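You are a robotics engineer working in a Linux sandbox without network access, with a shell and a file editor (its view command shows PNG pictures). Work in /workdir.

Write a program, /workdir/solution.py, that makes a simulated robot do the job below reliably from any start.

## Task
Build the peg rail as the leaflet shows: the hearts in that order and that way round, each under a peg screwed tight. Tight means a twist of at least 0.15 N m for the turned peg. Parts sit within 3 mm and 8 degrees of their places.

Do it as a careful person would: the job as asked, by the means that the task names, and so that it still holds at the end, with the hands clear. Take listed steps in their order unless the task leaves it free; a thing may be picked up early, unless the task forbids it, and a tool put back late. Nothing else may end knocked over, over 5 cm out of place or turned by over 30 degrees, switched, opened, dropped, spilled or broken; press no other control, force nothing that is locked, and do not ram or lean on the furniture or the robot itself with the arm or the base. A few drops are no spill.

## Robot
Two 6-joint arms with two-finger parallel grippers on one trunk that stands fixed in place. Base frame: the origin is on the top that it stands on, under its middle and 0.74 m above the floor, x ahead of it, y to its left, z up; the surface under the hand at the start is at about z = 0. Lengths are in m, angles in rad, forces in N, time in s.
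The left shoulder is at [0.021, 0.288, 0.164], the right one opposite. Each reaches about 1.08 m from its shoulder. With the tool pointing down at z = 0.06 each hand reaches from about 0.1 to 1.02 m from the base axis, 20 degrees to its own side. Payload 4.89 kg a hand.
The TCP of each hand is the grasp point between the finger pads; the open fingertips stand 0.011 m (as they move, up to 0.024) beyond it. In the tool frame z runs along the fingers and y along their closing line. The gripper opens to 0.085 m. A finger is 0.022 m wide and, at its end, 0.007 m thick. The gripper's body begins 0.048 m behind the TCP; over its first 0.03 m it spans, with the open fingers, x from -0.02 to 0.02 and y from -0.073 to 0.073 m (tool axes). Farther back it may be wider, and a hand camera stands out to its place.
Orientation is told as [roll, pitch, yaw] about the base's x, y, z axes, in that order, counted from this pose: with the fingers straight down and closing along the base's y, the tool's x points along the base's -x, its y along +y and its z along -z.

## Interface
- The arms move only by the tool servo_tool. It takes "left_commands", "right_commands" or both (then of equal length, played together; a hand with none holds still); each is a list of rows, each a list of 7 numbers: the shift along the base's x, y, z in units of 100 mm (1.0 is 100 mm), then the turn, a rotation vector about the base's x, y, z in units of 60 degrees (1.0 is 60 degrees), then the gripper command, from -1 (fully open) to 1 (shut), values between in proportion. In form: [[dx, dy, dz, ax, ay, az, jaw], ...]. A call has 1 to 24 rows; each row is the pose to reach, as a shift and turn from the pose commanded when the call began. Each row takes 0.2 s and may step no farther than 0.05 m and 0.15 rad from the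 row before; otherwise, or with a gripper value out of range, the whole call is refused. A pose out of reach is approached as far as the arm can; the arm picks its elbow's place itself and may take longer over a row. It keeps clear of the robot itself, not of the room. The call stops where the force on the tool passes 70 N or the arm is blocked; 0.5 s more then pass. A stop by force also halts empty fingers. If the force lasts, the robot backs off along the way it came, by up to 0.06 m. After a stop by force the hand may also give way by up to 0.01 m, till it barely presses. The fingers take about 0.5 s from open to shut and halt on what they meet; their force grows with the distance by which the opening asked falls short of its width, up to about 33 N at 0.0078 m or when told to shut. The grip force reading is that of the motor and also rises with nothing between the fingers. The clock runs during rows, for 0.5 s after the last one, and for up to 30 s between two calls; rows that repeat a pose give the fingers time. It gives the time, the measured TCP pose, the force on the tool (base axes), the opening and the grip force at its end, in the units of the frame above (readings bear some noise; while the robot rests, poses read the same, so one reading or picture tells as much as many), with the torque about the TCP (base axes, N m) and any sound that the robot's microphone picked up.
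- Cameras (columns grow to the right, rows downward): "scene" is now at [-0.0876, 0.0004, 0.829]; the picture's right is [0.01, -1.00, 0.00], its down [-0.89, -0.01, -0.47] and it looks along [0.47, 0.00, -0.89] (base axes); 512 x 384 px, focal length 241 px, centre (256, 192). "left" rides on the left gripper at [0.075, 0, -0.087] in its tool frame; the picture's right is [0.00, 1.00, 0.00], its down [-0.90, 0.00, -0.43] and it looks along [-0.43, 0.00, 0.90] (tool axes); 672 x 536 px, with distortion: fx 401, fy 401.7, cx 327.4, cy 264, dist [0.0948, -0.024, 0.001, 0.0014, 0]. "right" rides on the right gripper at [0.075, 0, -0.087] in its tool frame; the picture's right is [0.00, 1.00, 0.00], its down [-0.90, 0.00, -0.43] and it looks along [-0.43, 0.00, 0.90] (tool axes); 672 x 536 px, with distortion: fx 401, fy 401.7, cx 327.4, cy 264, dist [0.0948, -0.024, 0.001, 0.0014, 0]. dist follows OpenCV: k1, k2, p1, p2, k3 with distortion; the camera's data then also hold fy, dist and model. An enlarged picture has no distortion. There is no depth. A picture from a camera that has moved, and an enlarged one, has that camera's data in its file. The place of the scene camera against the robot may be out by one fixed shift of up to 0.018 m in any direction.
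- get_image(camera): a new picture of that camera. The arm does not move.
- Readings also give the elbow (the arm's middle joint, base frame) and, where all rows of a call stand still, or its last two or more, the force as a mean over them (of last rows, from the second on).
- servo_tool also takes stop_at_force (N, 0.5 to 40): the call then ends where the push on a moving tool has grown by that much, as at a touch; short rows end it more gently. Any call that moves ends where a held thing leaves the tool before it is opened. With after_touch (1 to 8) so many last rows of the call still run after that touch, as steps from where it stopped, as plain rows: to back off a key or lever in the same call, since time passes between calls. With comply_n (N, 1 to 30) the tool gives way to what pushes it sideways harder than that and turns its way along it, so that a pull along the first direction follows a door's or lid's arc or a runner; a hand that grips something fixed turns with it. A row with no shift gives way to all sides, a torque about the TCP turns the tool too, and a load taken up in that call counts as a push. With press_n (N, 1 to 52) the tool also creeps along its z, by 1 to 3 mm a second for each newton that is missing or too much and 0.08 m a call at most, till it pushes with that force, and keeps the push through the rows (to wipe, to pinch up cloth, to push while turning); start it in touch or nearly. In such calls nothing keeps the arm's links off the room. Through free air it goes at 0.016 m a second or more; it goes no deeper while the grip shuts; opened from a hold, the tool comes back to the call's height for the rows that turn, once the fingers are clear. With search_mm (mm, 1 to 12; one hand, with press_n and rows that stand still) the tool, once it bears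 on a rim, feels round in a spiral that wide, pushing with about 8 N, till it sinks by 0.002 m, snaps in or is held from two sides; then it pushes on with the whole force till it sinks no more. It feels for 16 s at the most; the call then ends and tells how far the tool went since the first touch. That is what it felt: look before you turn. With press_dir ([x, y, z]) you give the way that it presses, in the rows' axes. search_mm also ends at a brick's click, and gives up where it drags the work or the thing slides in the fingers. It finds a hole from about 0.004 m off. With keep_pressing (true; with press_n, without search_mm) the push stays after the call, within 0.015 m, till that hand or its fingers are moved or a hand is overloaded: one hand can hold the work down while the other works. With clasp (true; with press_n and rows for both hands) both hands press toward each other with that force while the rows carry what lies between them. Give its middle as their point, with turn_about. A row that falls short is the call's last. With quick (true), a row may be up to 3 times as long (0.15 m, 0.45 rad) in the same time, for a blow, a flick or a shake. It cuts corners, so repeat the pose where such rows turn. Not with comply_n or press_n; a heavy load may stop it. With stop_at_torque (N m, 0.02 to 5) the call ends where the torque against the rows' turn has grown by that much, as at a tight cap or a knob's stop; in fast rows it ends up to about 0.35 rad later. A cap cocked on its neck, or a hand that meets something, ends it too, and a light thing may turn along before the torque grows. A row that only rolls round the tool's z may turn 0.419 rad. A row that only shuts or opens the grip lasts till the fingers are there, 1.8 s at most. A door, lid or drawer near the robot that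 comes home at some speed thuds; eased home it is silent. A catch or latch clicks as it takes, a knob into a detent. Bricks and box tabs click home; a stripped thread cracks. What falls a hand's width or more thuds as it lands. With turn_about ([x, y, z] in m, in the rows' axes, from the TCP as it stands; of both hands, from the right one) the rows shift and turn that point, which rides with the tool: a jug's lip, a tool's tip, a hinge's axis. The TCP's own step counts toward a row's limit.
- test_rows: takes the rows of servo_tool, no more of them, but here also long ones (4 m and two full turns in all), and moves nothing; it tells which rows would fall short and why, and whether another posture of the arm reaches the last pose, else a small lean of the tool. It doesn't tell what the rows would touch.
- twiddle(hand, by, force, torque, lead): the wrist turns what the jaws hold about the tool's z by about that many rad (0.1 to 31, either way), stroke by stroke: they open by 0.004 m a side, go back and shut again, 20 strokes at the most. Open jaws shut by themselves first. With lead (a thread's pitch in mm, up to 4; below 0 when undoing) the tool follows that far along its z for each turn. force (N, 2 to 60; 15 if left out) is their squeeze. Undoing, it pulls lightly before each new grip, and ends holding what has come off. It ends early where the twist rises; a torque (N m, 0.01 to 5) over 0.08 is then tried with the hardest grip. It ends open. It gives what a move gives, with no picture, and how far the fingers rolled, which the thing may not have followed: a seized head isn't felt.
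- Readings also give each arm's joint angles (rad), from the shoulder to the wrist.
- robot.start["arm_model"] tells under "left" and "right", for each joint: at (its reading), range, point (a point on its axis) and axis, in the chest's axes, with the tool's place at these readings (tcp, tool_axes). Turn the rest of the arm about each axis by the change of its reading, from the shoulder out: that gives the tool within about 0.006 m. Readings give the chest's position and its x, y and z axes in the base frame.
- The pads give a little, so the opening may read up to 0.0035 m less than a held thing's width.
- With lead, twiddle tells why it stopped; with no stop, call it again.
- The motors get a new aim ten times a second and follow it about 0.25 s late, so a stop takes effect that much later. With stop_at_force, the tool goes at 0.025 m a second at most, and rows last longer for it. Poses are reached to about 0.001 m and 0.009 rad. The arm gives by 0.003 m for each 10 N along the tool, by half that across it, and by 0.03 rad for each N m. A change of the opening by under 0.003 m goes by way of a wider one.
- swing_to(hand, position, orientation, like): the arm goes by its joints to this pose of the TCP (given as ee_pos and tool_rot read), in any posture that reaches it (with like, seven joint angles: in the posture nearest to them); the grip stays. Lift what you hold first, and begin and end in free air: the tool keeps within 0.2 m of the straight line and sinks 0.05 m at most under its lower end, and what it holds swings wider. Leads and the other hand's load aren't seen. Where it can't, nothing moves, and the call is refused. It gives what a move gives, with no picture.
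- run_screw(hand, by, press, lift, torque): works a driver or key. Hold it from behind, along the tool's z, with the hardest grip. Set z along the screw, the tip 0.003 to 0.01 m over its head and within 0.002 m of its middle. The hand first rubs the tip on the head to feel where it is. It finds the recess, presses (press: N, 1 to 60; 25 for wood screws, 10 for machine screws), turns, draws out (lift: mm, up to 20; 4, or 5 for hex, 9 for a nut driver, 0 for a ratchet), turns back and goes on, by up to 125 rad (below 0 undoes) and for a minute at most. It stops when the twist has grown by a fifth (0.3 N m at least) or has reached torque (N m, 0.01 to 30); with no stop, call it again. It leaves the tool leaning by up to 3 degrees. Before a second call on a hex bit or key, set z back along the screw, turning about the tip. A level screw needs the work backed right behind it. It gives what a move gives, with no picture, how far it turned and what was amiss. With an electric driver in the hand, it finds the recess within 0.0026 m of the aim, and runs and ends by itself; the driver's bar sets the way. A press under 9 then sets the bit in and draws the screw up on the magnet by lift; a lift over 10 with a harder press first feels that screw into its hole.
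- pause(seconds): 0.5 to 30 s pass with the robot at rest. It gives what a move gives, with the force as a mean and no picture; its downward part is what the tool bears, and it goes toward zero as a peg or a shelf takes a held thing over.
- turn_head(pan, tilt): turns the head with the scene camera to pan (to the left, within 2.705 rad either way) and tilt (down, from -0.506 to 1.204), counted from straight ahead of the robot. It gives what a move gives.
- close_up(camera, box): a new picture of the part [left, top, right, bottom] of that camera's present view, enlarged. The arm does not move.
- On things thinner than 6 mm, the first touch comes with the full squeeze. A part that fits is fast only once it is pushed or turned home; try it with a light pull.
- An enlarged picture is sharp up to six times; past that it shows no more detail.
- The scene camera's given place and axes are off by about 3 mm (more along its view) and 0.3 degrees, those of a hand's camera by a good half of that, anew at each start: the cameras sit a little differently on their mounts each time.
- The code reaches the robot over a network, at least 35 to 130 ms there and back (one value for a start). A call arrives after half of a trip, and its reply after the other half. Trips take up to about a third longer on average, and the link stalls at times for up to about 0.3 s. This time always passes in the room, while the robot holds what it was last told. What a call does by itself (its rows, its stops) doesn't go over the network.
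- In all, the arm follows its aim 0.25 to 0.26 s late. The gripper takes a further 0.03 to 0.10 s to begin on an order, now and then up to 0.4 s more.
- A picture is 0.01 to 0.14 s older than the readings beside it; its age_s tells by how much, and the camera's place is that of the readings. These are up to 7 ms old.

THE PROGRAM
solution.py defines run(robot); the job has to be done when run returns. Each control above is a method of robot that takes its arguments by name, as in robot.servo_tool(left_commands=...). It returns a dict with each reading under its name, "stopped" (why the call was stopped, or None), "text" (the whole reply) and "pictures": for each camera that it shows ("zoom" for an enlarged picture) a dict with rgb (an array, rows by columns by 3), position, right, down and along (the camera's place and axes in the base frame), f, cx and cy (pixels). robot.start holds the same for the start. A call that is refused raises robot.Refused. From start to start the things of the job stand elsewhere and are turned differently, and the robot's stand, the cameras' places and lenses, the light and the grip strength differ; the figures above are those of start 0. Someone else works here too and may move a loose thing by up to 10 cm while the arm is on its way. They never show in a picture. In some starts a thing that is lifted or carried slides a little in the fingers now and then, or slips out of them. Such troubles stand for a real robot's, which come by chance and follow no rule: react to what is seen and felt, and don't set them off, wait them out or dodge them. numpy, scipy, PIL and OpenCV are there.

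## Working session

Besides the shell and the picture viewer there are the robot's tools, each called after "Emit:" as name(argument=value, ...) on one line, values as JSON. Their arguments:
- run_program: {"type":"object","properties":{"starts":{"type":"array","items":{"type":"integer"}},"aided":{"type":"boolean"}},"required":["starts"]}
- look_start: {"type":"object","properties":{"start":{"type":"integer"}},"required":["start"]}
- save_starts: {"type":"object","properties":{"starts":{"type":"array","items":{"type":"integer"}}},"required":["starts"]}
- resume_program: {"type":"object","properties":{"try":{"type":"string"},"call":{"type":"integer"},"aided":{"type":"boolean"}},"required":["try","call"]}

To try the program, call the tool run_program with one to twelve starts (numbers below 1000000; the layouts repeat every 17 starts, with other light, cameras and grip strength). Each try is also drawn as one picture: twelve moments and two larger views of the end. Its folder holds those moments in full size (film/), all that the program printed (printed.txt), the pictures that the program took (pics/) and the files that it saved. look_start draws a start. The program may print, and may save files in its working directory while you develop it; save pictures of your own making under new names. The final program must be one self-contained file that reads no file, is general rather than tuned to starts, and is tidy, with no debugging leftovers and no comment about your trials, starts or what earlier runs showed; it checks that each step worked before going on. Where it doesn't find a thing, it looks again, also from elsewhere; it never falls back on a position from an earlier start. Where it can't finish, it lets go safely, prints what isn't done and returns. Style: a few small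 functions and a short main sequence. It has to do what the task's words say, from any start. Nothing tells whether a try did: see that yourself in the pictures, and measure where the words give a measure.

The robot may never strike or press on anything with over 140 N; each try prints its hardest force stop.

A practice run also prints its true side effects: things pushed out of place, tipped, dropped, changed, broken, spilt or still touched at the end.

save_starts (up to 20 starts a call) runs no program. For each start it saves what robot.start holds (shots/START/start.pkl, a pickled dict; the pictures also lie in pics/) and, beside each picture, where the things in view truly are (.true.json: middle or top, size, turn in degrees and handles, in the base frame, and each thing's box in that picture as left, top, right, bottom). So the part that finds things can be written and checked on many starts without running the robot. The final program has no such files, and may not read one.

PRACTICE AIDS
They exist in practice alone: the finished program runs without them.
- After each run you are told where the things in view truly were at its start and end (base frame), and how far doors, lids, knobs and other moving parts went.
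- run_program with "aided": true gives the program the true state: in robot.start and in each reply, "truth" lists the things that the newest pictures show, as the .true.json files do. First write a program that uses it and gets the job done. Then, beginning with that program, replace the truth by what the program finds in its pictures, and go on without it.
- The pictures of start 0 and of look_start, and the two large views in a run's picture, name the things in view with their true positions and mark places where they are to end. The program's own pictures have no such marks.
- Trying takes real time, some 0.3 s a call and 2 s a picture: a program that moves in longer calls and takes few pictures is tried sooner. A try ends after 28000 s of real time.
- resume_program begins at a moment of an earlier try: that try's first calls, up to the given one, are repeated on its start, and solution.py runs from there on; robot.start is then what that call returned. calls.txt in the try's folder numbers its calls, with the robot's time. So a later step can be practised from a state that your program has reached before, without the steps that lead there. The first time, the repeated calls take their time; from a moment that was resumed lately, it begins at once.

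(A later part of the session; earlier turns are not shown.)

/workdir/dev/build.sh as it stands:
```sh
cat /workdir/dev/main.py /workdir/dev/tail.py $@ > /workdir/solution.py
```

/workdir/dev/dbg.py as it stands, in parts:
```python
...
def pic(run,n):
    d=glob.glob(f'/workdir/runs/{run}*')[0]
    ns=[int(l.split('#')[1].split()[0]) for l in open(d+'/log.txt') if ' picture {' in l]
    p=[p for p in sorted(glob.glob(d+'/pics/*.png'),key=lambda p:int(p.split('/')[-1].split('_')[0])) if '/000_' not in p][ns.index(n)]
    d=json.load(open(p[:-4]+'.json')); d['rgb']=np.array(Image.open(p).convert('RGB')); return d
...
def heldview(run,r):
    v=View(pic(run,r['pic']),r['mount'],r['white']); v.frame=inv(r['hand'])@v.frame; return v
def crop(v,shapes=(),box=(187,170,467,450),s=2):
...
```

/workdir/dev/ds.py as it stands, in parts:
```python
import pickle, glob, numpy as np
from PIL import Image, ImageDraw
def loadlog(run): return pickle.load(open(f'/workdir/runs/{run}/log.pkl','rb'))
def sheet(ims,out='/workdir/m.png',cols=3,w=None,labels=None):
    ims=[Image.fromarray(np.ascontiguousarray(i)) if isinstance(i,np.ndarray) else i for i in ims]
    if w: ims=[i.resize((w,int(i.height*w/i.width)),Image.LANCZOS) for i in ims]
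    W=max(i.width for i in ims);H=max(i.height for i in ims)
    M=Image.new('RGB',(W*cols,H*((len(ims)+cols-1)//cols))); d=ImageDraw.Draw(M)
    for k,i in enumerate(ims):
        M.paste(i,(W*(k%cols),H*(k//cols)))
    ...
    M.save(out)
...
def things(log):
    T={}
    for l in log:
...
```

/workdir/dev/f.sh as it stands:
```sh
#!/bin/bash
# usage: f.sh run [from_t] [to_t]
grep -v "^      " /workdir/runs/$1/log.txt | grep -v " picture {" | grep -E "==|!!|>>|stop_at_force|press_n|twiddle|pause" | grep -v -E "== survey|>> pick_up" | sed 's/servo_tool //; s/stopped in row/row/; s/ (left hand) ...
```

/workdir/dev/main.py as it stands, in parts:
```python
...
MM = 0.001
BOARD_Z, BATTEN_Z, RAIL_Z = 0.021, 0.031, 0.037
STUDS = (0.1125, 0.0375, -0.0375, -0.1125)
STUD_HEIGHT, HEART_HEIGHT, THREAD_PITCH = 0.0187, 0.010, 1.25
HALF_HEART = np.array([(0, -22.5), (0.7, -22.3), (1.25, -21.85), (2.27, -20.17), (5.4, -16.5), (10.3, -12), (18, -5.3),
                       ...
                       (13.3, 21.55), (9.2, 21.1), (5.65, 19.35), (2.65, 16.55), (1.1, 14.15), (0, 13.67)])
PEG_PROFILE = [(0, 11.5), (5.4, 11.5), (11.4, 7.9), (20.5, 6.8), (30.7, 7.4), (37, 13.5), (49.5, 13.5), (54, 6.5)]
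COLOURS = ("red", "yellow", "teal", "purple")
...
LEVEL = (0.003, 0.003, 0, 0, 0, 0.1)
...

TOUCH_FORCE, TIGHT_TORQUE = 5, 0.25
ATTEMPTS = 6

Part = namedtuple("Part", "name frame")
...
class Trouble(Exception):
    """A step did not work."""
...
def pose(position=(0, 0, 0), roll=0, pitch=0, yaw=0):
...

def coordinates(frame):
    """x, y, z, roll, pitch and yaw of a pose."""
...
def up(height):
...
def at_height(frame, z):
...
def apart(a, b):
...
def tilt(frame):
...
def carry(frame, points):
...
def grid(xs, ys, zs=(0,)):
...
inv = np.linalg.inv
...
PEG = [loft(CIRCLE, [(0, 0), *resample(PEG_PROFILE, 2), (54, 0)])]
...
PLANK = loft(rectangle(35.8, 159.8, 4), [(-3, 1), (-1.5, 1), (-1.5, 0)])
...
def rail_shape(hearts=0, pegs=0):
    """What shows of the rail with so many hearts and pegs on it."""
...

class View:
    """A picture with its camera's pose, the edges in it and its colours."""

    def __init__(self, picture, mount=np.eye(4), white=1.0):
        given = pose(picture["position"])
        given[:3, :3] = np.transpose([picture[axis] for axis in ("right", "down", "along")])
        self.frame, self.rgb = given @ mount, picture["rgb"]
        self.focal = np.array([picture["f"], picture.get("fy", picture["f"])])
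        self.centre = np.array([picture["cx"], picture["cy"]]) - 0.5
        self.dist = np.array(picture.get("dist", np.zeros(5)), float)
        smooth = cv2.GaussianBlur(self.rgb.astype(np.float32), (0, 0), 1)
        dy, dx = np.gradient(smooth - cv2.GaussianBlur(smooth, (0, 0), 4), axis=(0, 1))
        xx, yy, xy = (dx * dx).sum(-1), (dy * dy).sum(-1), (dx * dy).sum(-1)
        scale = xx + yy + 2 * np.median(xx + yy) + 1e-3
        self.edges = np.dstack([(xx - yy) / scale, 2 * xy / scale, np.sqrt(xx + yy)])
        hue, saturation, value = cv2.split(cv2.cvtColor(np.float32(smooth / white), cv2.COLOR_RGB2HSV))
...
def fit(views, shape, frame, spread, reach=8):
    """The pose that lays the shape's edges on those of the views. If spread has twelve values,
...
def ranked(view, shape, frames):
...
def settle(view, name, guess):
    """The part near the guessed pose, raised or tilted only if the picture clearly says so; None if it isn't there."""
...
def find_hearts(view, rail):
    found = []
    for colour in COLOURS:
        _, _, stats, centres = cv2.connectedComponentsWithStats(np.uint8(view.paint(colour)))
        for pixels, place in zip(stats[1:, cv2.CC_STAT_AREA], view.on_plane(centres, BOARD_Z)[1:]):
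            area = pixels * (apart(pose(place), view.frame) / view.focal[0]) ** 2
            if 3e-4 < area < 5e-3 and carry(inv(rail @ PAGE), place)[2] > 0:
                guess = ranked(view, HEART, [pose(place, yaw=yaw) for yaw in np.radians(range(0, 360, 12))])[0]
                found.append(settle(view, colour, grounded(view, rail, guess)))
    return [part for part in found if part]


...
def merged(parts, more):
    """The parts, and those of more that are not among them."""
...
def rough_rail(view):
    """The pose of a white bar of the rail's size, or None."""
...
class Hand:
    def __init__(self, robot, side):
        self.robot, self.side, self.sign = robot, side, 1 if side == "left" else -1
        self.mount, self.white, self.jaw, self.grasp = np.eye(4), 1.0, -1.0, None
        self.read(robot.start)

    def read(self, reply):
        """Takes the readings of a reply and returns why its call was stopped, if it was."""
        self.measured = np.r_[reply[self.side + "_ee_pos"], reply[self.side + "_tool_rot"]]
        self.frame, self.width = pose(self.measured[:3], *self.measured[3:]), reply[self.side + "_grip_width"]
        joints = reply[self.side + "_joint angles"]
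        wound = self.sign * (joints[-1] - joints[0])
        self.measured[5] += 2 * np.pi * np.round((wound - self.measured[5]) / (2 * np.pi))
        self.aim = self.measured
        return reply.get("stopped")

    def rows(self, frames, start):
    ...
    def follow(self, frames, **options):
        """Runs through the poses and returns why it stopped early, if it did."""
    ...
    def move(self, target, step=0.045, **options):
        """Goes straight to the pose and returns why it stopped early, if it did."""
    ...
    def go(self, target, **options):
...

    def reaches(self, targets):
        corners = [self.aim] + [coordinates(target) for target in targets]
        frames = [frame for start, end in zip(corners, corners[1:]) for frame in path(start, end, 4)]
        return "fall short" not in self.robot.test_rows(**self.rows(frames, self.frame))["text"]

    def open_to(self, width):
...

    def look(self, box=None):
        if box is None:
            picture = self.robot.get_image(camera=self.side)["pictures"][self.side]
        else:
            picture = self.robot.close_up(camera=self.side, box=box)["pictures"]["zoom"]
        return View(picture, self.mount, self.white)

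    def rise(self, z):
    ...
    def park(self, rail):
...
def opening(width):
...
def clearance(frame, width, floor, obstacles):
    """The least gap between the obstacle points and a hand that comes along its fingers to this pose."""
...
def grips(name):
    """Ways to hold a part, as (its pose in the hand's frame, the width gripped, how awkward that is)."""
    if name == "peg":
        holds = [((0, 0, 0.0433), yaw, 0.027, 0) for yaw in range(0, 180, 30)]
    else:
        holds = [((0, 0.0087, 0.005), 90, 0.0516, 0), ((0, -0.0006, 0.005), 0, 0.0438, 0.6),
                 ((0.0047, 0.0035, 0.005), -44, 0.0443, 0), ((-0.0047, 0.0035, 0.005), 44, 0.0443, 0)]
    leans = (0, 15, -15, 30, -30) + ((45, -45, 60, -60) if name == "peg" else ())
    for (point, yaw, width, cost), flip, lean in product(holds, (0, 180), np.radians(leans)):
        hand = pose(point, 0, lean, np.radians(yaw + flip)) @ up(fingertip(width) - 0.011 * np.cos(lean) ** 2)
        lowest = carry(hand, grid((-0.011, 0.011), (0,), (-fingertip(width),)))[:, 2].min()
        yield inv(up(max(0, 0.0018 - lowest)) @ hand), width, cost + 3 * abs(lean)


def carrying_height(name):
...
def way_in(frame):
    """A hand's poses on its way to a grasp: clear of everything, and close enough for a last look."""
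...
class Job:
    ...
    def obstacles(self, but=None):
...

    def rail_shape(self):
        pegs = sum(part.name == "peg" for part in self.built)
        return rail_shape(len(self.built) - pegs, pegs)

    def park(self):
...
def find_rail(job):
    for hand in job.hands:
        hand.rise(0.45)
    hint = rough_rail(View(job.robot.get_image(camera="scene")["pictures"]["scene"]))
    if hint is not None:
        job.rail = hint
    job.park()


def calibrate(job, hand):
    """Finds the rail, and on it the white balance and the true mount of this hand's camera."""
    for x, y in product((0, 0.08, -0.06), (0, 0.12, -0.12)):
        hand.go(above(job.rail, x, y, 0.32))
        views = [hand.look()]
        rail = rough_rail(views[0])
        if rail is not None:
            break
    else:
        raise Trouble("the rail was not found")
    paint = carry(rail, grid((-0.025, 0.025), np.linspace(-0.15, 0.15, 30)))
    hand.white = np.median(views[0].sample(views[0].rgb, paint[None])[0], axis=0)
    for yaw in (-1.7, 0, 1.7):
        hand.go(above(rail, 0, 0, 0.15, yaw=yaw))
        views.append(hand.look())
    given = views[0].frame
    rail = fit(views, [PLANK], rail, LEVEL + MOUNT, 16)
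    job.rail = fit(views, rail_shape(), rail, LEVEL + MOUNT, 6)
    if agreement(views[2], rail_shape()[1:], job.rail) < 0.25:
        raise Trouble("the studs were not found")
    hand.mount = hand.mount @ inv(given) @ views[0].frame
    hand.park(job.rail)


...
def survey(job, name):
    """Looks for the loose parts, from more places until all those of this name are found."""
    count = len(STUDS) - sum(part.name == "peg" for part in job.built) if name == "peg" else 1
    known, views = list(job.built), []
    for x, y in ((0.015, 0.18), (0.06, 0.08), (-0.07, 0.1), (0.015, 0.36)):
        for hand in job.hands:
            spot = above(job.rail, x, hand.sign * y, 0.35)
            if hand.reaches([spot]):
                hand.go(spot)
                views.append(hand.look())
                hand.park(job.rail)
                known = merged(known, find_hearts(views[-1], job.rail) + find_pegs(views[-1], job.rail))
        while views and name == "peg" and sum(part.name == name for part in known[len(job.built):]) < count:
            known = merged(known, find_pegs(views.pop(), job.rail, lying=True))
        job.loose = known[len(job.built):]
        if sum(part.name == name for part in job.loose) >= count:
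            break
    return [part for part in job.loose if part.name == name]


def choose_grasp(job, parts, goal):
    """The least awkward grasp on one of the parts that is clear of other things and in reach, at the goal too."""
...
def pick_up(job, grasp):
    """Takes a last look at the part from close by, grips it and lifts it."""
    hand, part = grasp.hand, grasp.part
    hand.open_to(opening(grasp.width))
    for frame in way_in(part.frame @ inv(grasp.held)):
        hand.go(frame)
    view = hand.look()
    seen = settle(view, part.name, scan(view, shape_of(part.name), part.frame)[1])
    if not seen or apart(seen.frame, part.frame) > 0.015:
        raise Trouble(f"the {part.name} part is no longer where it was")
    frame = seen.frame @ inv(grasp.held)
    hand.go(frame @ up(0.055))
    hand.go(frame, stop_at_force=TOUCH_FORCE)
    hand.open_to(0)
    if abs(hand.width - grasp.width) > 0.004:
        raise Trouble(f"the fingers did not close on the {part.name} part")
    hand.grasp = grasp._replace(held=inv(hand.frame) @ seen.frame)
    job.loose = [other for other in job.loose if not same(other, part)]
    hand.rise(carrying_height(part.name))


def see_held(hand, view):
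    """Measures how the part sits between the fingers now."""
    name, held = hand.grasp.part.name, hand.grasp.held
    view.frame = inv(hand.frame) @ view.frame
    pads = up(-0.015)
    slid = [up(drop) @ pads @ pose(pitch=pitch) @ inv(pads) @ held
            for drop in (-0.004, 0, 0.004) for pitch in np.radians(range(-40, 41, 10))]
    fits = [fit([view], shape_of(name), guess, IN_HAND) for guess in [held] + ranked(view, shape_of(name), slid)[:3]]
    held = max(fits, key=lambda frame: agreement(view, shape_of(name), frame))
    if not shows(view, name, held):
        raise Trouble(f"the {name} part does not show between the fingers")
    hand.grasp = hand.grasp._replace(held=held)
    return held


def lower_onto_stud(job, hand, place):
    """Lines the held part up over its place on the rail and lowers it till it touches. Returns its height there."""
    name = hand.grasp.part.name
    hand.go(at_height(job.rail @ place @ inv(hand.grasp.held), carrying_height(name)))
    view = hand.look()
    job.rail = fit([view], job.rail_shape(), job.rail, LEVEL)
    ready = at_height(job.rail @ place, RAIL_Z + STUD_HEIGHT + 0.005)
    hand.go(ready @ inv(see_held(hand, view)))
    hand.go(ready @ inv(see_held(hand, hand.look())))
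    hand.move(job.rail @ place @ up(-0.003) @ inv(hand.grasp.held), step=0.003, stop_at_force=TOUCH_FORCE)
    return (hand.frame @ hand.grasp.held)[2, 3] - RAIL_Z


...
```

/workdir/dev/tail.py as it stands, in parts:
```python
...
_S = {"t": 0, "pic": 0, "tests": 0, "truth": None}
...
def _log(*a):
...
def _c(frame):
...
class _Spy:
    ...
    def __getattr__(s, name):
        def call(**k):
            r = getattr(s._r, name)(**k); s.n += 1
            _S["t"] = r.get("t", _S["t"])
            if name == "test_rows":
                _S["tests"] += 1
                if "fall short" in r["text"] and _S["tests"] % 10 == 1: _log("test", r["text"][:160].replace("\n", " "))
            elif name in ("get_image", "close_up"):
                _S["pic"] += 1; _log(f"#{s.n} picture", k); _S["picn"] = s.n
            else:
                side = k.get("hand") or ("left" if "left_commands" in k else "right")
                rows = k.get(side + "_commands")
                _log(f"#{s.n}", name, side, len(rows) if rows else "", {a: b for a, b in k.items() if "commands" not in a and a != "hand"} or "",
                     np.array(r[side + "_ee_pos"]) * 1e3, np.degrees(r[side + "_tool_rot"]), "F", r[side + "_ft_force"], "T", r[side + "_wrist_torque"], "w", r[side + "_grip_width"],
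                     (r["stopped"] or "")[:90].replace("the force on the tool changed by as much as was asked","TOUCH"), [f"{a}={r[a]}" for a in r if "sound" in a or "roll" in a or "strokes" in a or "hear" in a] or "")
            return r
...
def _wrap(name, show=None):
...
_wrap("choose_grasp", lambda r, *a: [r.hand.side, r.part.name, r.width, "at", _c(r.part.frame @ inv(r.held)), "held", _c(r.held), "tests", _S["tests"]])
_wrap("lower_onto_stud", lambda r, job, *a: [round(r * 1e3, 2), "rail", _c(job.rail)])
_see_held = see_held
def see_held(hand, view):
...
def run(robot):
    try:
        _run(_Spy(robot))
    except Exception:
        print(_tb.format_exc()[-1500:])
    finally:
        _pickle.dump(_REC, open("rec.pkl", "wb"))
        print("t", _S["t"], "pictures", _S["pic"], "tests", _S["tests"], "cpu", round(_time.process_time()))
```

```bash
cd /workdir/dev; cp main.py main_v1.py; python3 - <<'EOF'
s=open('main.py').read()
def rep(a,b,n=1):
    global s
    assert s.count(a)==n,(a,s.count(a))
    s=s.replace(a,b)
rep("PEG_PROFILE = [(0, 11.5), (5.4, 11.5), (11.4, 7.9), (20.5, 6.8), (30.7, 7.4), (37, 13.5), (49.5, 13.5), (54, 6.5)]",
    "PEG_PROFILE = [(0, 11.4), (5.4, 11.4), (11.4, 7.9), (20.5, 6.8), (30.7, 7.4), (37, 13.3), (49.5, 13.3), (54, 6.5)]")
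rep("""TOUCH_FORCE, TIGHT_TORQUE = 5, 0.25
ATTEMPTS = 6
""","""TOUCH_FORCE, PRESS_FORCE, TIGHT_TORQUE = 5, 5, 0.25
ARM_GIVE = np.array([0.15, 0.15, 0.3]) * MM  # for each newton
ATTEMPTS = 8
""")
rep('''class View:
    """A picture with its camera's pose, the edges in it and its colours."""

    def __init__(self, picture, mount=np.eye(4), white=1.0):
        given = pose(picture["position"])
        given[:3, :3] = np.transpose([picture[axis] for axis in ("right", "down", "along")])
        self.frame, self.rgb = given @ mount, picture["rgb"]
''','''def camera_pose(picture):
    frame = pose(picture["position"])
    frame[:3, :3] = np.transpose([picture[axis] for axis in ("right", "down", "along")])
    return frame


class View:
    """A picture with its camera's pose, the edges in it and its colours."""

    def __init__(self, picture, frame, white=1.0):
        self.frame, self.rgb = frame, picture["rgb"]
''')
rep('''        self.mount, self.white, self.jaw, self.grasp = np.eye(4), 1.0, -1.0, None
        self.read(robot.start)
''','''        self.white, self.jaw, self.grasp = 1.0, -1.0, None
        self.read(robot.start)
        self.mount = inv(self.frame) @ camera_pose(robot.start["pictures"][side])
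''')
rep('''        self.aim = self.measured
        return reply.get("stopped")
''','''        self.aim, self.force = self.measured, reply.get(self.side + "_mean force", reply[self.side + "_ft_force"])
        return reply.get("stopped")
''')
rep('''    def reaches(self, targets):''','''    def press(self, frames, **options):
        """Runs through the poses while pushing down lightly, then eases off."""
        self.follow(frames, press_n=PRESS_FORCE, press_dir=[0, 0, -1], **options)
        self.load()
        self.aim = self.measured - np.r_[self.force * ARM_GIVE, 0, 0, 0]
        self.go(self.frame)

    def load(self):
        """The weight that the hand bears."""
        self.read(self.robot.pause(seconds=0.6))
        return -self.force[2]

    def reaches(self, targets):''')
rep("return View(picture, self.mount, self.white)","return View(picture, self.frame @ self.mount, self.white)")
rep('''    hint = rough_rail(View(job.robot.get_image(camera="scene")["pictures"]["scene"]))
''','''    picture = job.robot.get_image(camera="scene")["pictures"]["scene"]
    hint = rough_rail(View(picture, camera_pose(picture)))
''')
rep('''    given = views[0].frame
    rail = fit(views, [PLANK]''','''    rail = fit(views, [PLANK]''')
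rep("hand.mount = hand.mount @ inv(given) @ views[0].frame","hand.mount = inv(hand.frame) @ views[-1].frame")
rep('''    found = []
    for guess in ranked(view, PEG,''','''    found = merged([], [settle(view, "peg", rail @ pose((0, y, 0.014))) for y in STUDS])
    for guess in ranked(view, PEG,''')
rep("view.frame = inv(hand.frame) @ view.frame","view.frame = hand.mount")
rep('''    if abs(hand.width - grasp.width) > 0.004:
        raise''','''    if abs(hand.width - grasp.width) > 0.004:
        hand.open_to(opening(grasp.width))
        raise''')
a=s.index("def lower_onto_stud"); 
s=s[:a]+'''def line_up(job, hand, place, height):
    """Brings the held part to this height over its place on the rail."""
    name, held = hand.grasp.part.name, hand.grasp.held
    if name == "peg" and tilt(held) > 0.15 or tilt(held) > 0.7:
        raise Trouble(f"the {name} part sits askew between the fingers")
    hand.go(at_height(job.rail @ place, height) @ inv(held))


def lower_onto_stud(job, hand, place):
    """Lines the held part up with its stud by sight, and lowers it till it touches."""
    name = hand.grasp.part.name
    line_up(job, hand, place, carrying_height(name) + hand.grasp.held[2, 3])
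    view = hand.look()
    job.rail = fit([view], job.rail_shape(), job.rail, LEVEL)
    see_held(hand, view)
    line_up(job, hand, place, RAIL_Z + STUD_HEIGHT + 0.005)
    see_held(hand, hand.look())
    line_up(job, hand, place, RAIL_Z + STUD_HEIGHT + 0.005)
    hand.move(job.rail @ place @ up(-0.003) @ inv(hand.grasp.held), step=0.003, stop_at_force=TOUCH_FORCE)
    if not hand.holds():
        raise Trouble(f"the {name} part left the fingers")


def over_rail(hand):
    """How far the held part's underside is above the rail."""
    return (hand.frame @ hand.grasp.held)[2, 3] - RAIL_Z


def let_go(hand):
    hand.open_to(opening(hand.grasp.width))
    hand.grasp = None


def free_spot(job, hand):
    """The hand's pose that stands the held part on a roomy spot of the board nearby."""
    (_, part, held, width), obstacles = hand.grasp, job.obstacles()
    spots = carry(job.rail, grid((-0.08, 0.09, 0.12), np.arange(-0.24, 0.25, 0.02), (BOARD_Z - RAIL_Z,)))
    room = np.linalg.norm(spots[:, None, :2] - obstacles[:, :2], axis=-1).min(1)
    costs = np.linalg.norm(spots - hand.frame[:3, 3], axis=1) + 2 * abs(spots[:, 1]) - 30 * np.minimum(room, 0.05)
    for spot, yaw in product(spots[costs.argsort()[:20]], np.radians((0, 45, -45, 90, -90, 135, -135))):
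        frame = pose(spot, yaw=yaw - coordinates(inv(held))[5]) @ inv(held)
        way = [at_height(frame, carrying_height(part.name)), frame, way_in(frame)[0]]
        if clearance(frame, width, 0, obstacles) > 0.008 and hand.reaches(way):
            return frame
    raise Trouble("there is no free spot on the board")


def set_down(job, hand):
    height = carrying_height(hand.grasp.part.name)
    hand.rise(height)
    see_held(hand, hand.look())
    frame = free_spot(job, hand)
    hand.go(at_height(frame, height))
    hand.go(up(0.02) @ frame)
    hand.move(up(-0.01) @ frame, step=0.003, stop_at_force=TOUCH_FORCE)
    let_go(hand)
    hand.go(way_in(frame)[0])


def check_seated(job, hand, part):
    """Looks at a part that has been let go of, and counts it as built if it is in its place."""
    goal = job.rail @ part.frame
    hand.rise(carrying_height(part.name))
    seen = settle(hand.look(), part.name, goal)
    if not seen or apart(seen.frame, goal) > 0.003:
        raise Trouble(f"the {part.name} part does not sit in its place")
    job.built.append(seen)


def fetch(job, parts, goal=None):
    grasp = choose_grasp(job, parts, goal)
    pick_up(job, grasp)
    return grasp.hand


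def set_heart(job, heart):
    hand = fetch(job, survey(job, heart.name), job.rail @ heart.frame)
    lower_onto_stud(job, hand, heart.frame)
    for options in ({}, {"search_mm": 3}):
        if over_rail(hand) > 0.002:
            hand.press([hand.frame] * 8, **options)
    if over_rail(hand) > 0.004:
        raise Trouble(f"the {heart.name} heart did not go down on its stud")
    let_go(hand)
    check_seated(job, hand, heart)


def start_thread(job, hand, stud):
    """Sets the held peg on the stud and turns it without letting go, until it withstands a light pull."""
    weight = hand.load()
    lower_onto_stud(job, hand, stud @ pose(yaw=2.3 - hand.sign * 0.6 - coordinates(inv(hand.grasp.held))[5]))
    if abs(over_rail(hand) - STUD_HEIGHT) > 0.004:
        raise Trouble("the peg did not meet its stud")
    peg = hand.frame @ hand.grasp.held
    hand.press([peg @ pose(yaw=-turn) @ inv(hand.grasp.held) for turn in np.linspace(0, 4.6, 36)[1:]])
    turned = hand.frame
    hand.go(up(0.003) @ turned)
    if hand.load() < weight + 0.8:
        raise Trouble("the peg's thread did not take")
    hand.go(turned)
    let_go(hand)


def tighten(job, hand, stud):
    hand.open_to(opening(PEG_WIDTH))
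    frame = at_height(job.rail @ stud, RAIL_Z + STUD_HEIGHT + 0.053)
    if apart(hand.frame, frame) > 0.03:
        hand.go(way_in(frame)[1])
    hand.go(frame, stop_at_force=2 * TOUCH_FORCE)
    for _ in range(4):
        stopped = hand.read(job.robot.twiddle(hand=hand.side, by=31, force=20, torque=TIGHT_TORQUE, lead=THREAD_PITCH))
        if stopped:
            break
    hand.open_to(opening(PEG_WIDTH))
    if not stopped or "torque" not in stopped:
        raise Trouble(f"the peg did not come tight: {stopped}")


def screw_peg(job, peg):
    pegs, goal = survey(job, "peg"), job.rail @ peg.frame
    if any(apart(other.frame, goal) < 0.012 and tilt(other.frame) < 0.2 for other in pegs):
        hand = max(job.hands, key=lambda hand: hand.sign * goal[1, 3])
    else:
        hand = fetch(job, pegs)
        start_thread(job, hand, peg.frame)
    tighten(job, hand, peg.frame)
    check_seated(job, hand, peg)


def clear_hands(job):
    """Sets down whatever is held, if need be right below, and takes the hands out of the way."""
    for hand in job.hands:
        if hand.holds():
            try:
                set_down(job, hand)
            except Trouble as trouble:
                print(trouble)
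        if hand.holds():
            hand.move(at_height(hand.frame, 0.02), stop_at_force=TOUCH_FORCE)
        if hand.grasp:
            let_go(hand)
    job.park()


def persist(job, step, *arguments):
    """Runs a step until it works, clearing the hands after each go."""
    for attempt in range(1, ATTEMPTS + 1):
        try:
            return step(job, *arguments)
        except Trouble as trouble:
            if attempt == ATTEMPTS:
                raise
            print(f"Trying again, as {trouble}.")
        finally:
            clear_hands(job)


def run(robot):
    job = Job(robot)
    try:
        find_rail(job)
        for hand in job.hands:
            persist(job, calibrate, hand)
        for heart in persist(job, read_leaflet):
            persist(job, set_heart, heart)
        for y in STUDS:
            persist(job, screw_peg, Part("peg", pose((0, y, HEART_HEIGHT))))
        print("The peg rail is built.")
    except Trouble as trouble:
        hearts, pegs = job.counts()
        print(f"Stopped, as {trouble}. Not done: {len(STUDS) - hearts} of the hearts, {len(STUDS) - pegs} of the pegs.")
'''
rep('''    def rail_shape(self):
        pegs = sum(part.name == "peg" for part in self.built)
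        return rail_shape(len(self.built) - pegs, pegs)
''','''    def counts(self):
        """How many hearts and pegs are in their places."""
        pegs = sum(part.name == "peg" for part in self.built)
        return len(self.built) - pegs, pegs
''')
rep("job.rail_shape()","rail_shape(*job.counts())")
rep('''count = len(STUDS) - sum(part.name == "peg" for part in job.built) if name == "peg" else 1''','''count = len(STUDS) - job.counts()[1] if name == "peg" else 1''')
rep('''    return [part for part in job.loose if part.name == name]
''','''    parts = [part for part in job.loose if part.name == name]
    if not parts:
        raise Trouble(f"the {name} part was not found")
    return parts
''')
rep('''    def look(self, box=None):''','''    def holds(self):
        return self.grasp is not None and self.width > 0.012

    def look(self, box=None):''')
rep("STUD_HEIGHT, HEART_HEIGHT, THREAD_PITCH = 0.0187, 0.010, 1.25","STUD_HEIGHT, HEART_HEIGHT, PEG_WIDTH, THREAD_PITCH = 0.0187, 0.010, 0.027, 1.25")
rep("yaw, 0.027, 0)","yaw, PEG_WIDTH, 0)")
open('main.py','w').write(s)
t=open('tail.py').read()
t=t.replace('''_wrap("lower_onto_stud", lambda r, job, *a: [round(r * 1e3, 2), "rail", _c(job.rail)])''','''_wrap("lower_onto_stud", lambda r, job, hand, *a: [round(over_rail(hand) * 1e3, 2), "rail", _c(job.rail)])''')
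t=t.replace('''"F", r[side + "_ft_force"], "T", r[side + "_wrist_torque"],''','''"F", r.get(side + "_mean force", r[side + "_ft_force"]),''')
t=t.replace('''                side = k.get("hand") or ("left" if "left_commands" in k else "right")''','''                side = _S["side"] = k.get("hand") or ("left" if "left_commands" in k else "right" if "right_commands" in k else _S["side"])''')
t=t.replace('''_log(f"#{s.n} picture", k); _S["picn"] = s.n''','''_log(f"#{s.n} picture", k); _S["picn"] = s.n''')
t=t.replace('''_see_held = see_held''','''_look = Hand.look
_VIEWS = {}
def _look2(hand, box=None):
    v = _look(hand, box); _VIEWS[_S["picn"]] = dict(frame=v.frame, white=hand.white, hand=hand.frame, mount=hand.mount, t=_S["t"], side=hand.side); return v
Hand.look = _look2
_see_held = see_held''')
t=t.replace('''_pickle.dump(_REC, open("rec.pkl", "wb"))''','''_pickle.dump(_REC, open("rec.pkl", "wb")); _pickle.dump(_VIEWS, open("views.pkl", "wb"))''')
t=t.replace('''[f"{a}={r[a]}" for a in r if "sound" in a or "roll" in a or "strokes" in a or "hear" in a]''','''[f"{a}={r[a]}" for a in r if "sound" in a or "roll" in a or "hear" in a]''')
open('tail.py','w').write(t)
d=open('dbg.py').read()
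d=d.replace("v=View(pic(run,r['pic']),r['mount'],r['white']); v.frame=inv(r['hand'])@v.frame; return v","return View(pic(run,r['pic']),r['mount'],r['white'])\ndef view(run,n):\n    m=pickle.load(open(glob.glob(f'/workdir/runs/{run}*/views.pkl')[0],'rb'))[n]; return View(pic(run,n),m['frame'],m['white'])")
open('dbg.py','w').write(d)
EOF
sh build.sh; python3 -c "import ast;ast.parse(open('/workdir/solution.py').read())"; python3 -m pyflakes main.py 2>/dev/null; nproc
```

```text
2
```

Emit:
run_program(starts=[17,18,19,20,21,22])

```text
start 17: the program ran to its end; ended at 1130 s after 325 calls; force stops 0; side effects: none; picture: runs/016_start17/film.png
truly, at the start (base frame, m): red rail heart middle [0.398, -0.017, 0.026], turned 5.0 degrees; teal rail heart middle [0.445, 0.105, 0.026], turned -42.0 degrees; yellow rail heart middle [0.222, -0.077, 0.026], turned -110.0 degrees; purple rail heart middle [0.231, 0.159, 0.026], turned 118.0 degrees; turned peg middle [0.343, 0.199, 0.048], turned 159.0 degrees; turned peg middle [0.426, -0.081, 0.048], turned 131.0 degrees; turned peg middle [0.457, -0.165, 0.048], turned -139.0 degrees; turned peg middle [0.338, -0.332, 0.048], turned 175.0 degrees; peg rail leaflet middle [0.597, -0.065, 0.133], turned -90.0 degrees; art brush middle [0.643, 0.476, 0.125], turned -155.0 degrees; art brush middle [0.633, 0.484, 0.126], turned -152.0 degrees; art brush middle [0.632, 0.502, 0.126], turned 159.0 degrees; rail jig board middle [0.35, -0.065, 0.016], turned -90.0 degrees; blue sock middle [0.349, 0.395, 0.004], its own corners (two of the hem, then the upper outer ends) [[0.208, 0.432, 0.005], [0.341, 0.329, 0.005], [0.501, 0.402, 0.006], [0.474, 0.452, 0.007]], the middle of its top edge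 [0.321, 0.4, 0.001], 100% lying open; white rail middle [0.31, -0.065, 0.038], turned -90.0 degrees; tall glass middle [0.652, 0.494, 0.075], turned 110.0 degrees
truly, at the end (base frame, m): red rail heart middle [0.31, 0.047, 0.042], turned -90.0 degrees; teal rail heart middle [0.31, -0.028, 0.042], turned -90.0 degrees; yellow rail heart middle [0.31, -0.103, 0.042], turned -90.0 degrees; purple rail heart middle [0.31, -0.178, 0.042], turned -90.0 degrees; turned peg middle [0.31, -0.103, 0.074], turned -123.0 degrees; turned peg middle [0.311, 0.047, 0.074], turned -78.0 degrees; turned peg middle [0.31, -0.028, 0.074], turned 72.0 degrees; turned peg middle [0.31, -0.178, 0.074], turned 1.0 degrees; art brush middle [0.633, 0.484, 0.126], turned -152.0 degrees; art brush middle [0.643, 0.476, 0.125], turned -155.0 degrees; art brush middle [0.632, 0.502, 0.126], turned 159.0 degrees
The peg rail is built.
t 1129.6 pictures 59 tests 25 cpu 40

start 18: the program ran to its end; ended at 1257 s after 378 calls; force stops 0; side effects: none; picture: runs/016_start18/film.png
truly, at the start (base frame, m): red rail heart middle [0.392, 0.101, 0.026], turned 102.0 degrees; teal rail heart middle [0.366, 0.301, 0.026], turned -2.0 degrees; yellow rail heart middle [0.271, -0.266, 0.026], turned 56.0 degrees; purple rail heart middle [0.247, 0.348, 0.026], turned 40.0 degrees; turned peg middle [0.295, 0.242, 0.048], turned 39.0 degrees; turned peg middle [0.414, 0.17, 0.048], turned -33.0 degrees; turned peg middle [0.412, 0.029, 0.048], turned -55.0 degrees; turned peg middle [0.402, -0.078, 0.048], turned -12.0 degrees; peg rail leaflet middle [0.597, 0.035, 0.133], turned -90.0 degrees; art brush middle [0.643, 0.576, 0.125], turned -155.0 degrees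; art brush middle [0.633, 0.584, 0.126], turned -152.0 degrees; art brush middle [0.632, 0.602, 0.126], turned 159.0 degrees; tall glass middle [0.652, 0.594, 0.075], turned 110.0 degrees; rail jig board middle [0.35, 0.035, 0.016], turned -90.0 degrees; blue sock middle [0.349, 0.495, 0.004], its own corners (two of the hem, then the upper outer ends) [[0.208, 0.532, 0.005], [0.341, 0.429, 0.005], [0.501, 0.502, 0.006], [0.474, 0.552, 0.007]], the middle of its top edge [0.321, 0.5, 0.001], 100% lying open; white rail middle [0.31, 0.035, 0.038], turned -90.0 degrees
truly, at the end (base frame, m): red rail heart middle [0.309, 0.147, 0.042], turned -90.0 degrees; teal rail heart middle [0.309, 0.072, 0.042], turned -90.0 degrees; yellow rail heart middle [0.309, -0.003, 0.042], turned -90.0 degrees; purple rail heart middle [0.309, -0.078, 0.042], turned -90.0 degrees; turned peg middle [0.31, -0.078, 0.074], turned 93.0 degrees; turned peg middle [0.309, 0.072, 0.074], turned 24.0 degrees; turned peg middle [0.309, -0.003, 0.074], turned 24.0 degrees; turned peg middle [0.309, 0.147, 0.074], turned -91.0 degrees; art brush middle [0.633, 0.584, 0.126], turned -152.0 degrees; art brush middle [0.643, 0.576, 0.125], turned -155.0 degrees; art brush middle [0.632, 0.602, 0.126], turned 159.0 degrees
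Trying again, as no grasp on the red part is clear and in reach.
Trying again, as no grasp on the red part is clear and in reach.
Trying again, as no grasp on the red part is clear and in reach.
Trying again, as no grasp on the red part is clear and in reach.
Trying again, as no grasp on the red part is clear and in reach.
Trying again, as no grasp on the red part is clear and in reach.
Trying again, as no grasp on the red part is clear and in reach.
The peg rail is built.
t 1256.6 pictures 73 tests 39 cpu 63

start 19: the program ran to its end; ended at 1181 s after 346 calls; force stops 0; side effects: none; picture: runs/016_start19/film.png
truly, at the start (base frame, m): red rail heart middle [0.439, 0.105, 0.026], turned 43.0 degrees; teal rail heart middle [0.254, 0.307, 0.026], turned 177.0 degrees; yellow rail heart middle [0.469, -0.237, 0.026], turned 46.0 degrees; purple rail heart middle [0.478, 0.364, 0.026], turned -10.0 degrees; turned peg middle [0.228, 0.185, 0.048], turned -127.0 degrees; turned peg middle [0.415, 0.022, 0.048], turned 119.0 degrees; turned peg middle [0.262, -0.267, 0.048], turned 138.0 degrees; turned peg middle [0.423, -0.127, 0.048], turned -9.0 degrees; peg rail leaflet middle [0.597, 0.035, 0.133], turned -90.0 degrees; rail jig board middle [0.35, 0.035, 0.016], turned -90.0 degrees; white rail middle [0.31, 0.035, 0.038], turned -90.0 degrees; tea towel middle [0.357, -0.45, 0.021], its own corners [[0.47, -0.361, 0.014], [0.467, -0.447, 0.01], [0.261, -0.543, 0.001], [0.388, -0.409, 0.046]], 21% lying open; thread spool middle [0.66, -0.515, 0.022], turned 90.0 degrees; art brush middle [0.643, 0.576, 0.125], turned -155.0 degrees; art brush middle [0.633, 0.584, 0.126], turned -152.0 degrees; blue sock middle [0.349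, 0.495, 0.004], its own corners (two of the hem, then the upper outer ends) [[0.208, 0.532, 0.005], [0.341, 0.429, 0.005], [0.501, 0.502, 0.006], [0.474, 0.552, 0.007]], the middle of its top edge [0.321, 0.5, 0.001], 100% lying open
truly, at the end (base frame, m): red rail heart middle [0.309, 0.148, 0.042], turned -90.0 degrees; teal rail heart middle [0.309, 0.073, 0.042], turned -90.0 degrees; yellow rail heart middle [0.31, -0.003, 0.042], turned -90.0 degrees; purple rail heart middle [0.31, -0.078, 0.042], turned -90.0 degrees; turned peg middle [0.31, 0.072, 0.074], turned -46.0 degrees; turned peg middle [0.31, -0.003, 0.074], turned 114.0 degrees; turned peg middle [0.31, -0.078, 0.074], turned -35.0 degrees; turned peg middle [0.309, 0.147, 0.074], turned -97.0 degrees; art brush middle [0.633, 0.584, 0.126], turned -152.0 degrees; art brush middle [0.643, 0.576, 0.125], turned -155.0 degrees; art brush middle [0.632, 0.602, 0.126], turned 159.0 degrees
Trying again, as the fingers did not close on the red part.
The peg rail is built.
t 1181.3 pictures 62 tests 29 cpu 44

start 20: the program ran to its end; ended at 1136 s after 368 calls; force stops 0; side effects: none; picture: runs/016_start20/film.png
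truly, at the start (base frame, m): red rail heart middle [0.438, -0.076, 0.026], turned -151.0 degrees; teal rail heart middle [0.403, 0.054, 0.026], turned 137.0 degrees; yellow rail heart middle [0.228, -0.306, 0.026], turned 78.0 degrees; purple rail heart middle [0.251, 0.211, 0.026], turned 172.0 degrees; turned peg middle [0.451, 0.276, 0.048], turned -98.0 degrees; turned peg middle [0.381, 0.224, 0.048], turned 114.0 degrees; turned peg middle [0.298, -0.31, 0.048], turned 17.0 degrees; turned peg middle [0.23, -0.367, 0.048], turned -20.0 degrees; peg rail leaflet middle [0.597, -0.065, 0.133], turned -90.0 degrees; tea towel middle [0.357, -0.55, 0.021], its own corners [[0.47, -0.461, 0.014], [0.467, -0.547, 0.01], [0.261, -0.643, 0.001], [0.388, -0.509, 0.046]], 21% lying open; rail jig board middle [0.35, -0.065, 0.016], turned -90.0 degrees; white rail middle [0.31, -0.065, 0.038], turned -90.0 degrees; thread spool middle [0.66, -0.615, 0.022], turned 90.0 degrees
truly, at the end (base frame, m): red rail heart middle [0.309, 0.047, 0.042], turned -90.0 degrees; teal rail heart middle [0.309, -0.028, 0.042], turned -90.0 degrees; yellow rail heart middle [0.309, -0.103, 0.042], turned -90.0 degrees; purple rail heart middle [0.309, -0.178, 0.042], turned -90.0 degrees; turned peg middle [0.309, -0.028, 0.074], turned 45.0 degrees; turned peg middle [0.309, 0.047, 0.074], turned -133.0 degrees; turned peg middle [0.31, -0.103, 0.074], turned 168.0 degrees; turned peg middle [0.31, -0.178, 0.074], turned 135.0 degrees; art brush middle [0.632, 0.502, 0.126], turned 159.0 degrees
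Trying again, as the peg part sits askew between the fingers.
The peg rail is built.
t 1135.8 pictures 63 tests 54 cpu 45

start 21: the program ran to its end; ended at 1096 s after 325 calls; force stops 0; side effects: none; picture: runs/016_start21/film.png
truly, at the start (base frame, m): red rail heart middle [0.291, -0.296, 0.026], turned -84.0 degrees; teal rail heart middle [0.396, -0.029, 0.026], turned -11.0 degrees; yellow rail heart middle [0.395, -0.127, 0.026], turned 12.0 degrees; purple rail heart middle [0.394, 0.079, 0.026], turned 124.0 degrees; turned peg middle [0.237, 0.232, 0.048], turned -53.0 degrees; turned peg middle [0.451, 0.264, 0.048], turned 12.0 degrees; turned peg middle [0.479, -0.283, 0.048], turned -152.0 degrees; turned peg middle [0.221, -0.26, 0.048], turned -153.0 degrees; peg rail leaflet middle [0.597, 0.035, 0.133], turned -90.0 degrees; thread spool middle [0.66, -0.515, 0.022], turned 90.0 degrees; tea towel middle [0.357, -0.45, 0.021], its own corners [[0.47, -0.361, 0.014], [0.467, -0.447, 0.01], [0.261, -0.543, 0.001], [0.388, -0.409, 0.046]], 21% lying open; rail jig board middle [0.35, 0.035, 0.016], turned -90.0 degrees; white rail middle [0.31, 0.035, 0.038], turned -90.0 degrees
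truly, at the end (base frame, m): red rail heart middle [0.309, 0.148, 0.042], turned -90.0 degrees; teal rail heart middle [0.309, 0.073, 0.042], turned -90.0 degrees; yellow rail heart middle [0.309, -0.002, 0.042], turned -89.0 degrees; purple rail heart middle [0.309, -0.077, 0.042], turned -90.0 degrees; turned peg middle [0.309, 0.148, 0.074], turned -40.0 degrees; turned peg middle [0.31, -0.002, 0.074], turned 96.0 degrees; turned peg middle [0.31, -0.077, 0.074], turned 25.0 degrees; turned peg middle [0.309, 0.073, 0.074], turned -32.0 degrees; art brush middle [0.633, 0.584, 0.126], turned -152.0 degrees; art brush middle [0.643, 0.576, 0.125], turned -155.0 degrees; art brush middle [0.632, 0.602, 0.126], turned 159.0 degrees
The peg rail is built.
t 1095.6 pictures 59 tests 27 cpu 41

start 22: the program ran to its end; ended at 1143 s after 337 calls; force stops 0; side effects: none; picture: runs/016_start22/film.png
truly, at the start (base frame, m): red rail heart middle [0.415, 0.075, 0.026], turned -7.0 degrees; teal rail heart middle [0.255, 0.361, 0.026], turned -60.0 degrees; yellow rail heart middle [0.259, -0.199, 0.026], turned 37.0 degrees; purple rail heart middle [0.344, 0.293, 0.026], turned 86.0 degrees; turned peg middle [0.271, 0.259, 0.048], turned -177.0 degrees; turned peg middle [0.442, 0.348, 0.048], turned -102.0 degrees; turned peg middle [0.417, -0.059, 0.048], turned -31.0 degrees; turned peg middle [0.406, -0.274, 0.048], turned -142.0 degrees; art brush middle [0.643, 0.576, 0.125], turned -155.0 degrees; art brush middle [0.633, 0.584, 0.126], turned -152.0 degrees; art brush middle [0.632, 0.602, 0.126], turned 159.0 degrees; tall glass middle [0.652, 0.594, 0.075], turned 110.0 degrees; peg rail leaflet middle [0.597,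 0.035, 0.133], turned -90.0 degrees; blue sock middle [0.349, 0.495, 0.004], its own corners (two of the hem, then the upper outer ends) [[0.208, 0.532, 0.005], [0.341, 0.429, 0.005], [0.501, 0.502, 0.006], [0.474, 0.552, 0.007]], the middle of its top edge [0.321, 0.5, 0.001], 100% lying open; blue sock middle [0.349, 0.59, 0.004], its own corners (two of the hem, then the upper outer ends) [[0.208, 0.627, 0.005], [0.341, 0.524, 0.005], [0.501, 0.597, 0.006], [0.474, 0.647, 0.007]], the middle of its top edge [0.321, 0.595, 0.001], 100% lying open; rail jig board middle [0.35, 0.035, 0.016], turned -90.0 degrees
truly, at the end (base frame, m): red rail heart middle [0.309, 0.148, 0.042], turned -90.0 degrees; teal rail heart middle [0.309, 0.072, 0.042], turned -90.0 degrees; yellow rail heart middle [0.309, -0.003, 0.042], turned -90.0 degrees; purple rail heart middle [0.309, -0.078, 0.042], turned -90.0 degrees; turned peg middle [0.31, 0.073, 0.074], turned -93.0 degrees; turned peg middle [0.31, -0.077, 0.074], turned 7.0 degrees; turned peg middle [0.309, 0.148, 0.074], turned 95.0 degrees; turned peg middle [0.31, -0.002, 0.074], turned -48.0 degrees; art brush middle [0.633, 0.584, 0.126], turned -152.0 degrees; art brush middle [0.643, 0.576, 0.125], turned -155.0 degrees; art brush middle [0.632, 0.602, 0.126], turned 159.0 degrees
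Trying again, as the fingers did not close on the red part.
The peg rail is built.
t 1142.8 pictures 62 tests 29 cpu 43
```

```bash
cd /workdir; grep -A9 "== survey" runs/016_start18/log.txt | head -11 | cut -c1-160; grep -E "choose_grasp|test" runs/016_start18/log.txt | head -12 | cut -c1-220; dev/f.sh 016_start18 180 330 | head -12
```

```text
[  84.9] == survey 
      red [393.14 101.42  21.     0.     0.   102.06] 
      teal [365.64 301.53  21.     0.     0.    -1.34] 
      purple [245.97 347.55  21.     0.     0.    40.54] 
      peg [295.04 241.92  21.     0.     0.    -0.06] 
      peg [404.57 -77.43  21.     0.     0.     0.55] 
      peg [413.89  29.45  21.     0.     0.     0.2 ] 
      peg [414.73 171.25  21.     0.     0.    -0.03] 
      yellow [ 270.87 -266.51   21.      0.      0.     56.9 ] (3.2s)
[  84.9] !! choose_grasp no grasp on the red part is clear and in reach
--
[  84.9] !! choose_grasp no grasp on the red part is clear and in reach
[ 101.8] !! choose_grasp no grasp on the red part is clear and in reach
[ 118.5] !! choose_grasp no grasp on the red part is clear and in reach
[ 135.4] !! choose_grasp no grasp on the red part is clear and in reach
[ 152.3] !! choose_grasp no grasp on the red part is clear and in reach
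[ 169.6] !! choose_grasp no grasp on the red part is clear and in reach
[ 186.6] !! choose_grasp no grasp on the red part is clear and in reach
[ 203.3] == choose_grasp left red 0.0443 at [388.05  97.56  46.76   0.   -15.   -33.51] held [ -4.69   5.78 -25.41  10.54 -10.73 135.01] tests 17 (0.2s)
[ 266.0] == choose_grasp left teal 0.0516 at [365.34 309.69  43.45   0.     0.    88.55] held [ -8.7   -0.   -22.45   0.     0.   -90.  ] tests 20 (0.1s)
[ 318.6] == choose_grasp right yellow 0.0516 at [ 264.04 -261.61   43.45    0.      0.    146.76] held [ -8.7   -0.   -22.45   0.     0.   -90.  ] tests 23 (0.2s)
[ 377.4] == choose_grasp right purple 0.0516 at [239.93 353.96  43.45   0.     0.   130.24] held [ -8.7   -0.   -22.45   0.     0.   -90.  ] tests 27 (0.2s)
[ 433.7] == choose_grasp right peg 0.027 at [403.78 -78.21  76.78   0.     0.   -29.41] held [  0.     0.   -55.77   0.     0.    30.  ] tests 30 (0.7s)
[ 186.6] !! choose_grasp no grasp on the red part is clear and in reach
[ 186.6] !! set_heart no grasp on the red part is clear and in reach
[ 186.6] >> set_heart
[ 203.3] == choose_grasp left red 0.0443 at [388.05 97.56 46.76 0. -15. -33.51] held [ -4.69 5.78 -25.41 10.54 -10.73 135.01] tests 17 (0.2s)
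[ 212.1] == seen red [391.94 100.98 21. 0. 0. 103.24] change [-0.05 -0.27 0. ] agree 0.86
[ 216.7] #100 left 4 {'saf': 5} [387.3 97.2 46.7] [ 0. -15.01 -32.43] F [-0.2, 0.1, -0.5] w 0.0551 
[ 228.1] == held [ -4.76 5.95 -25.19 10.97 -11.43 134.69] change [0.02 0.35 0.14] [0.29 0.78 0.09] agree 0.75
[ 229.8] == held [ -4.84 5.93 -25.09 10.99 -11.58 134.81] change [-0.08 -0.01 0.1 ] [0.1 0.12 0.12] agree 0.79
[ 234.2] #109 left 16 {'saf': 5} [316. 149.2 68.3] [ -0.17 -15.7 134.53] F [-0.2, 0.7, -0.5] w 0.0449 row 11: TOUCH
[ 234.2] == lower_onto_stud 5.82 rail [311.19 34.79 37. 0. 0. 0.44] (0.5s)
[ 236.4] #110 left 8 {'press_n': 5, 'press_dir': [0, 0, -1]} [316.1 149.3 62.7] [ -0.29 -15.58 134.53] F [-0.75, 0.6, 2.3] w 0.0449 
[ 237.6] #111 pause left {'seconds': 0.6} [316.2 149.2 62.6] [ -0.29 -15.58 134.53] F [-1.46, 0.76, 4.49] w 0.0449 
```

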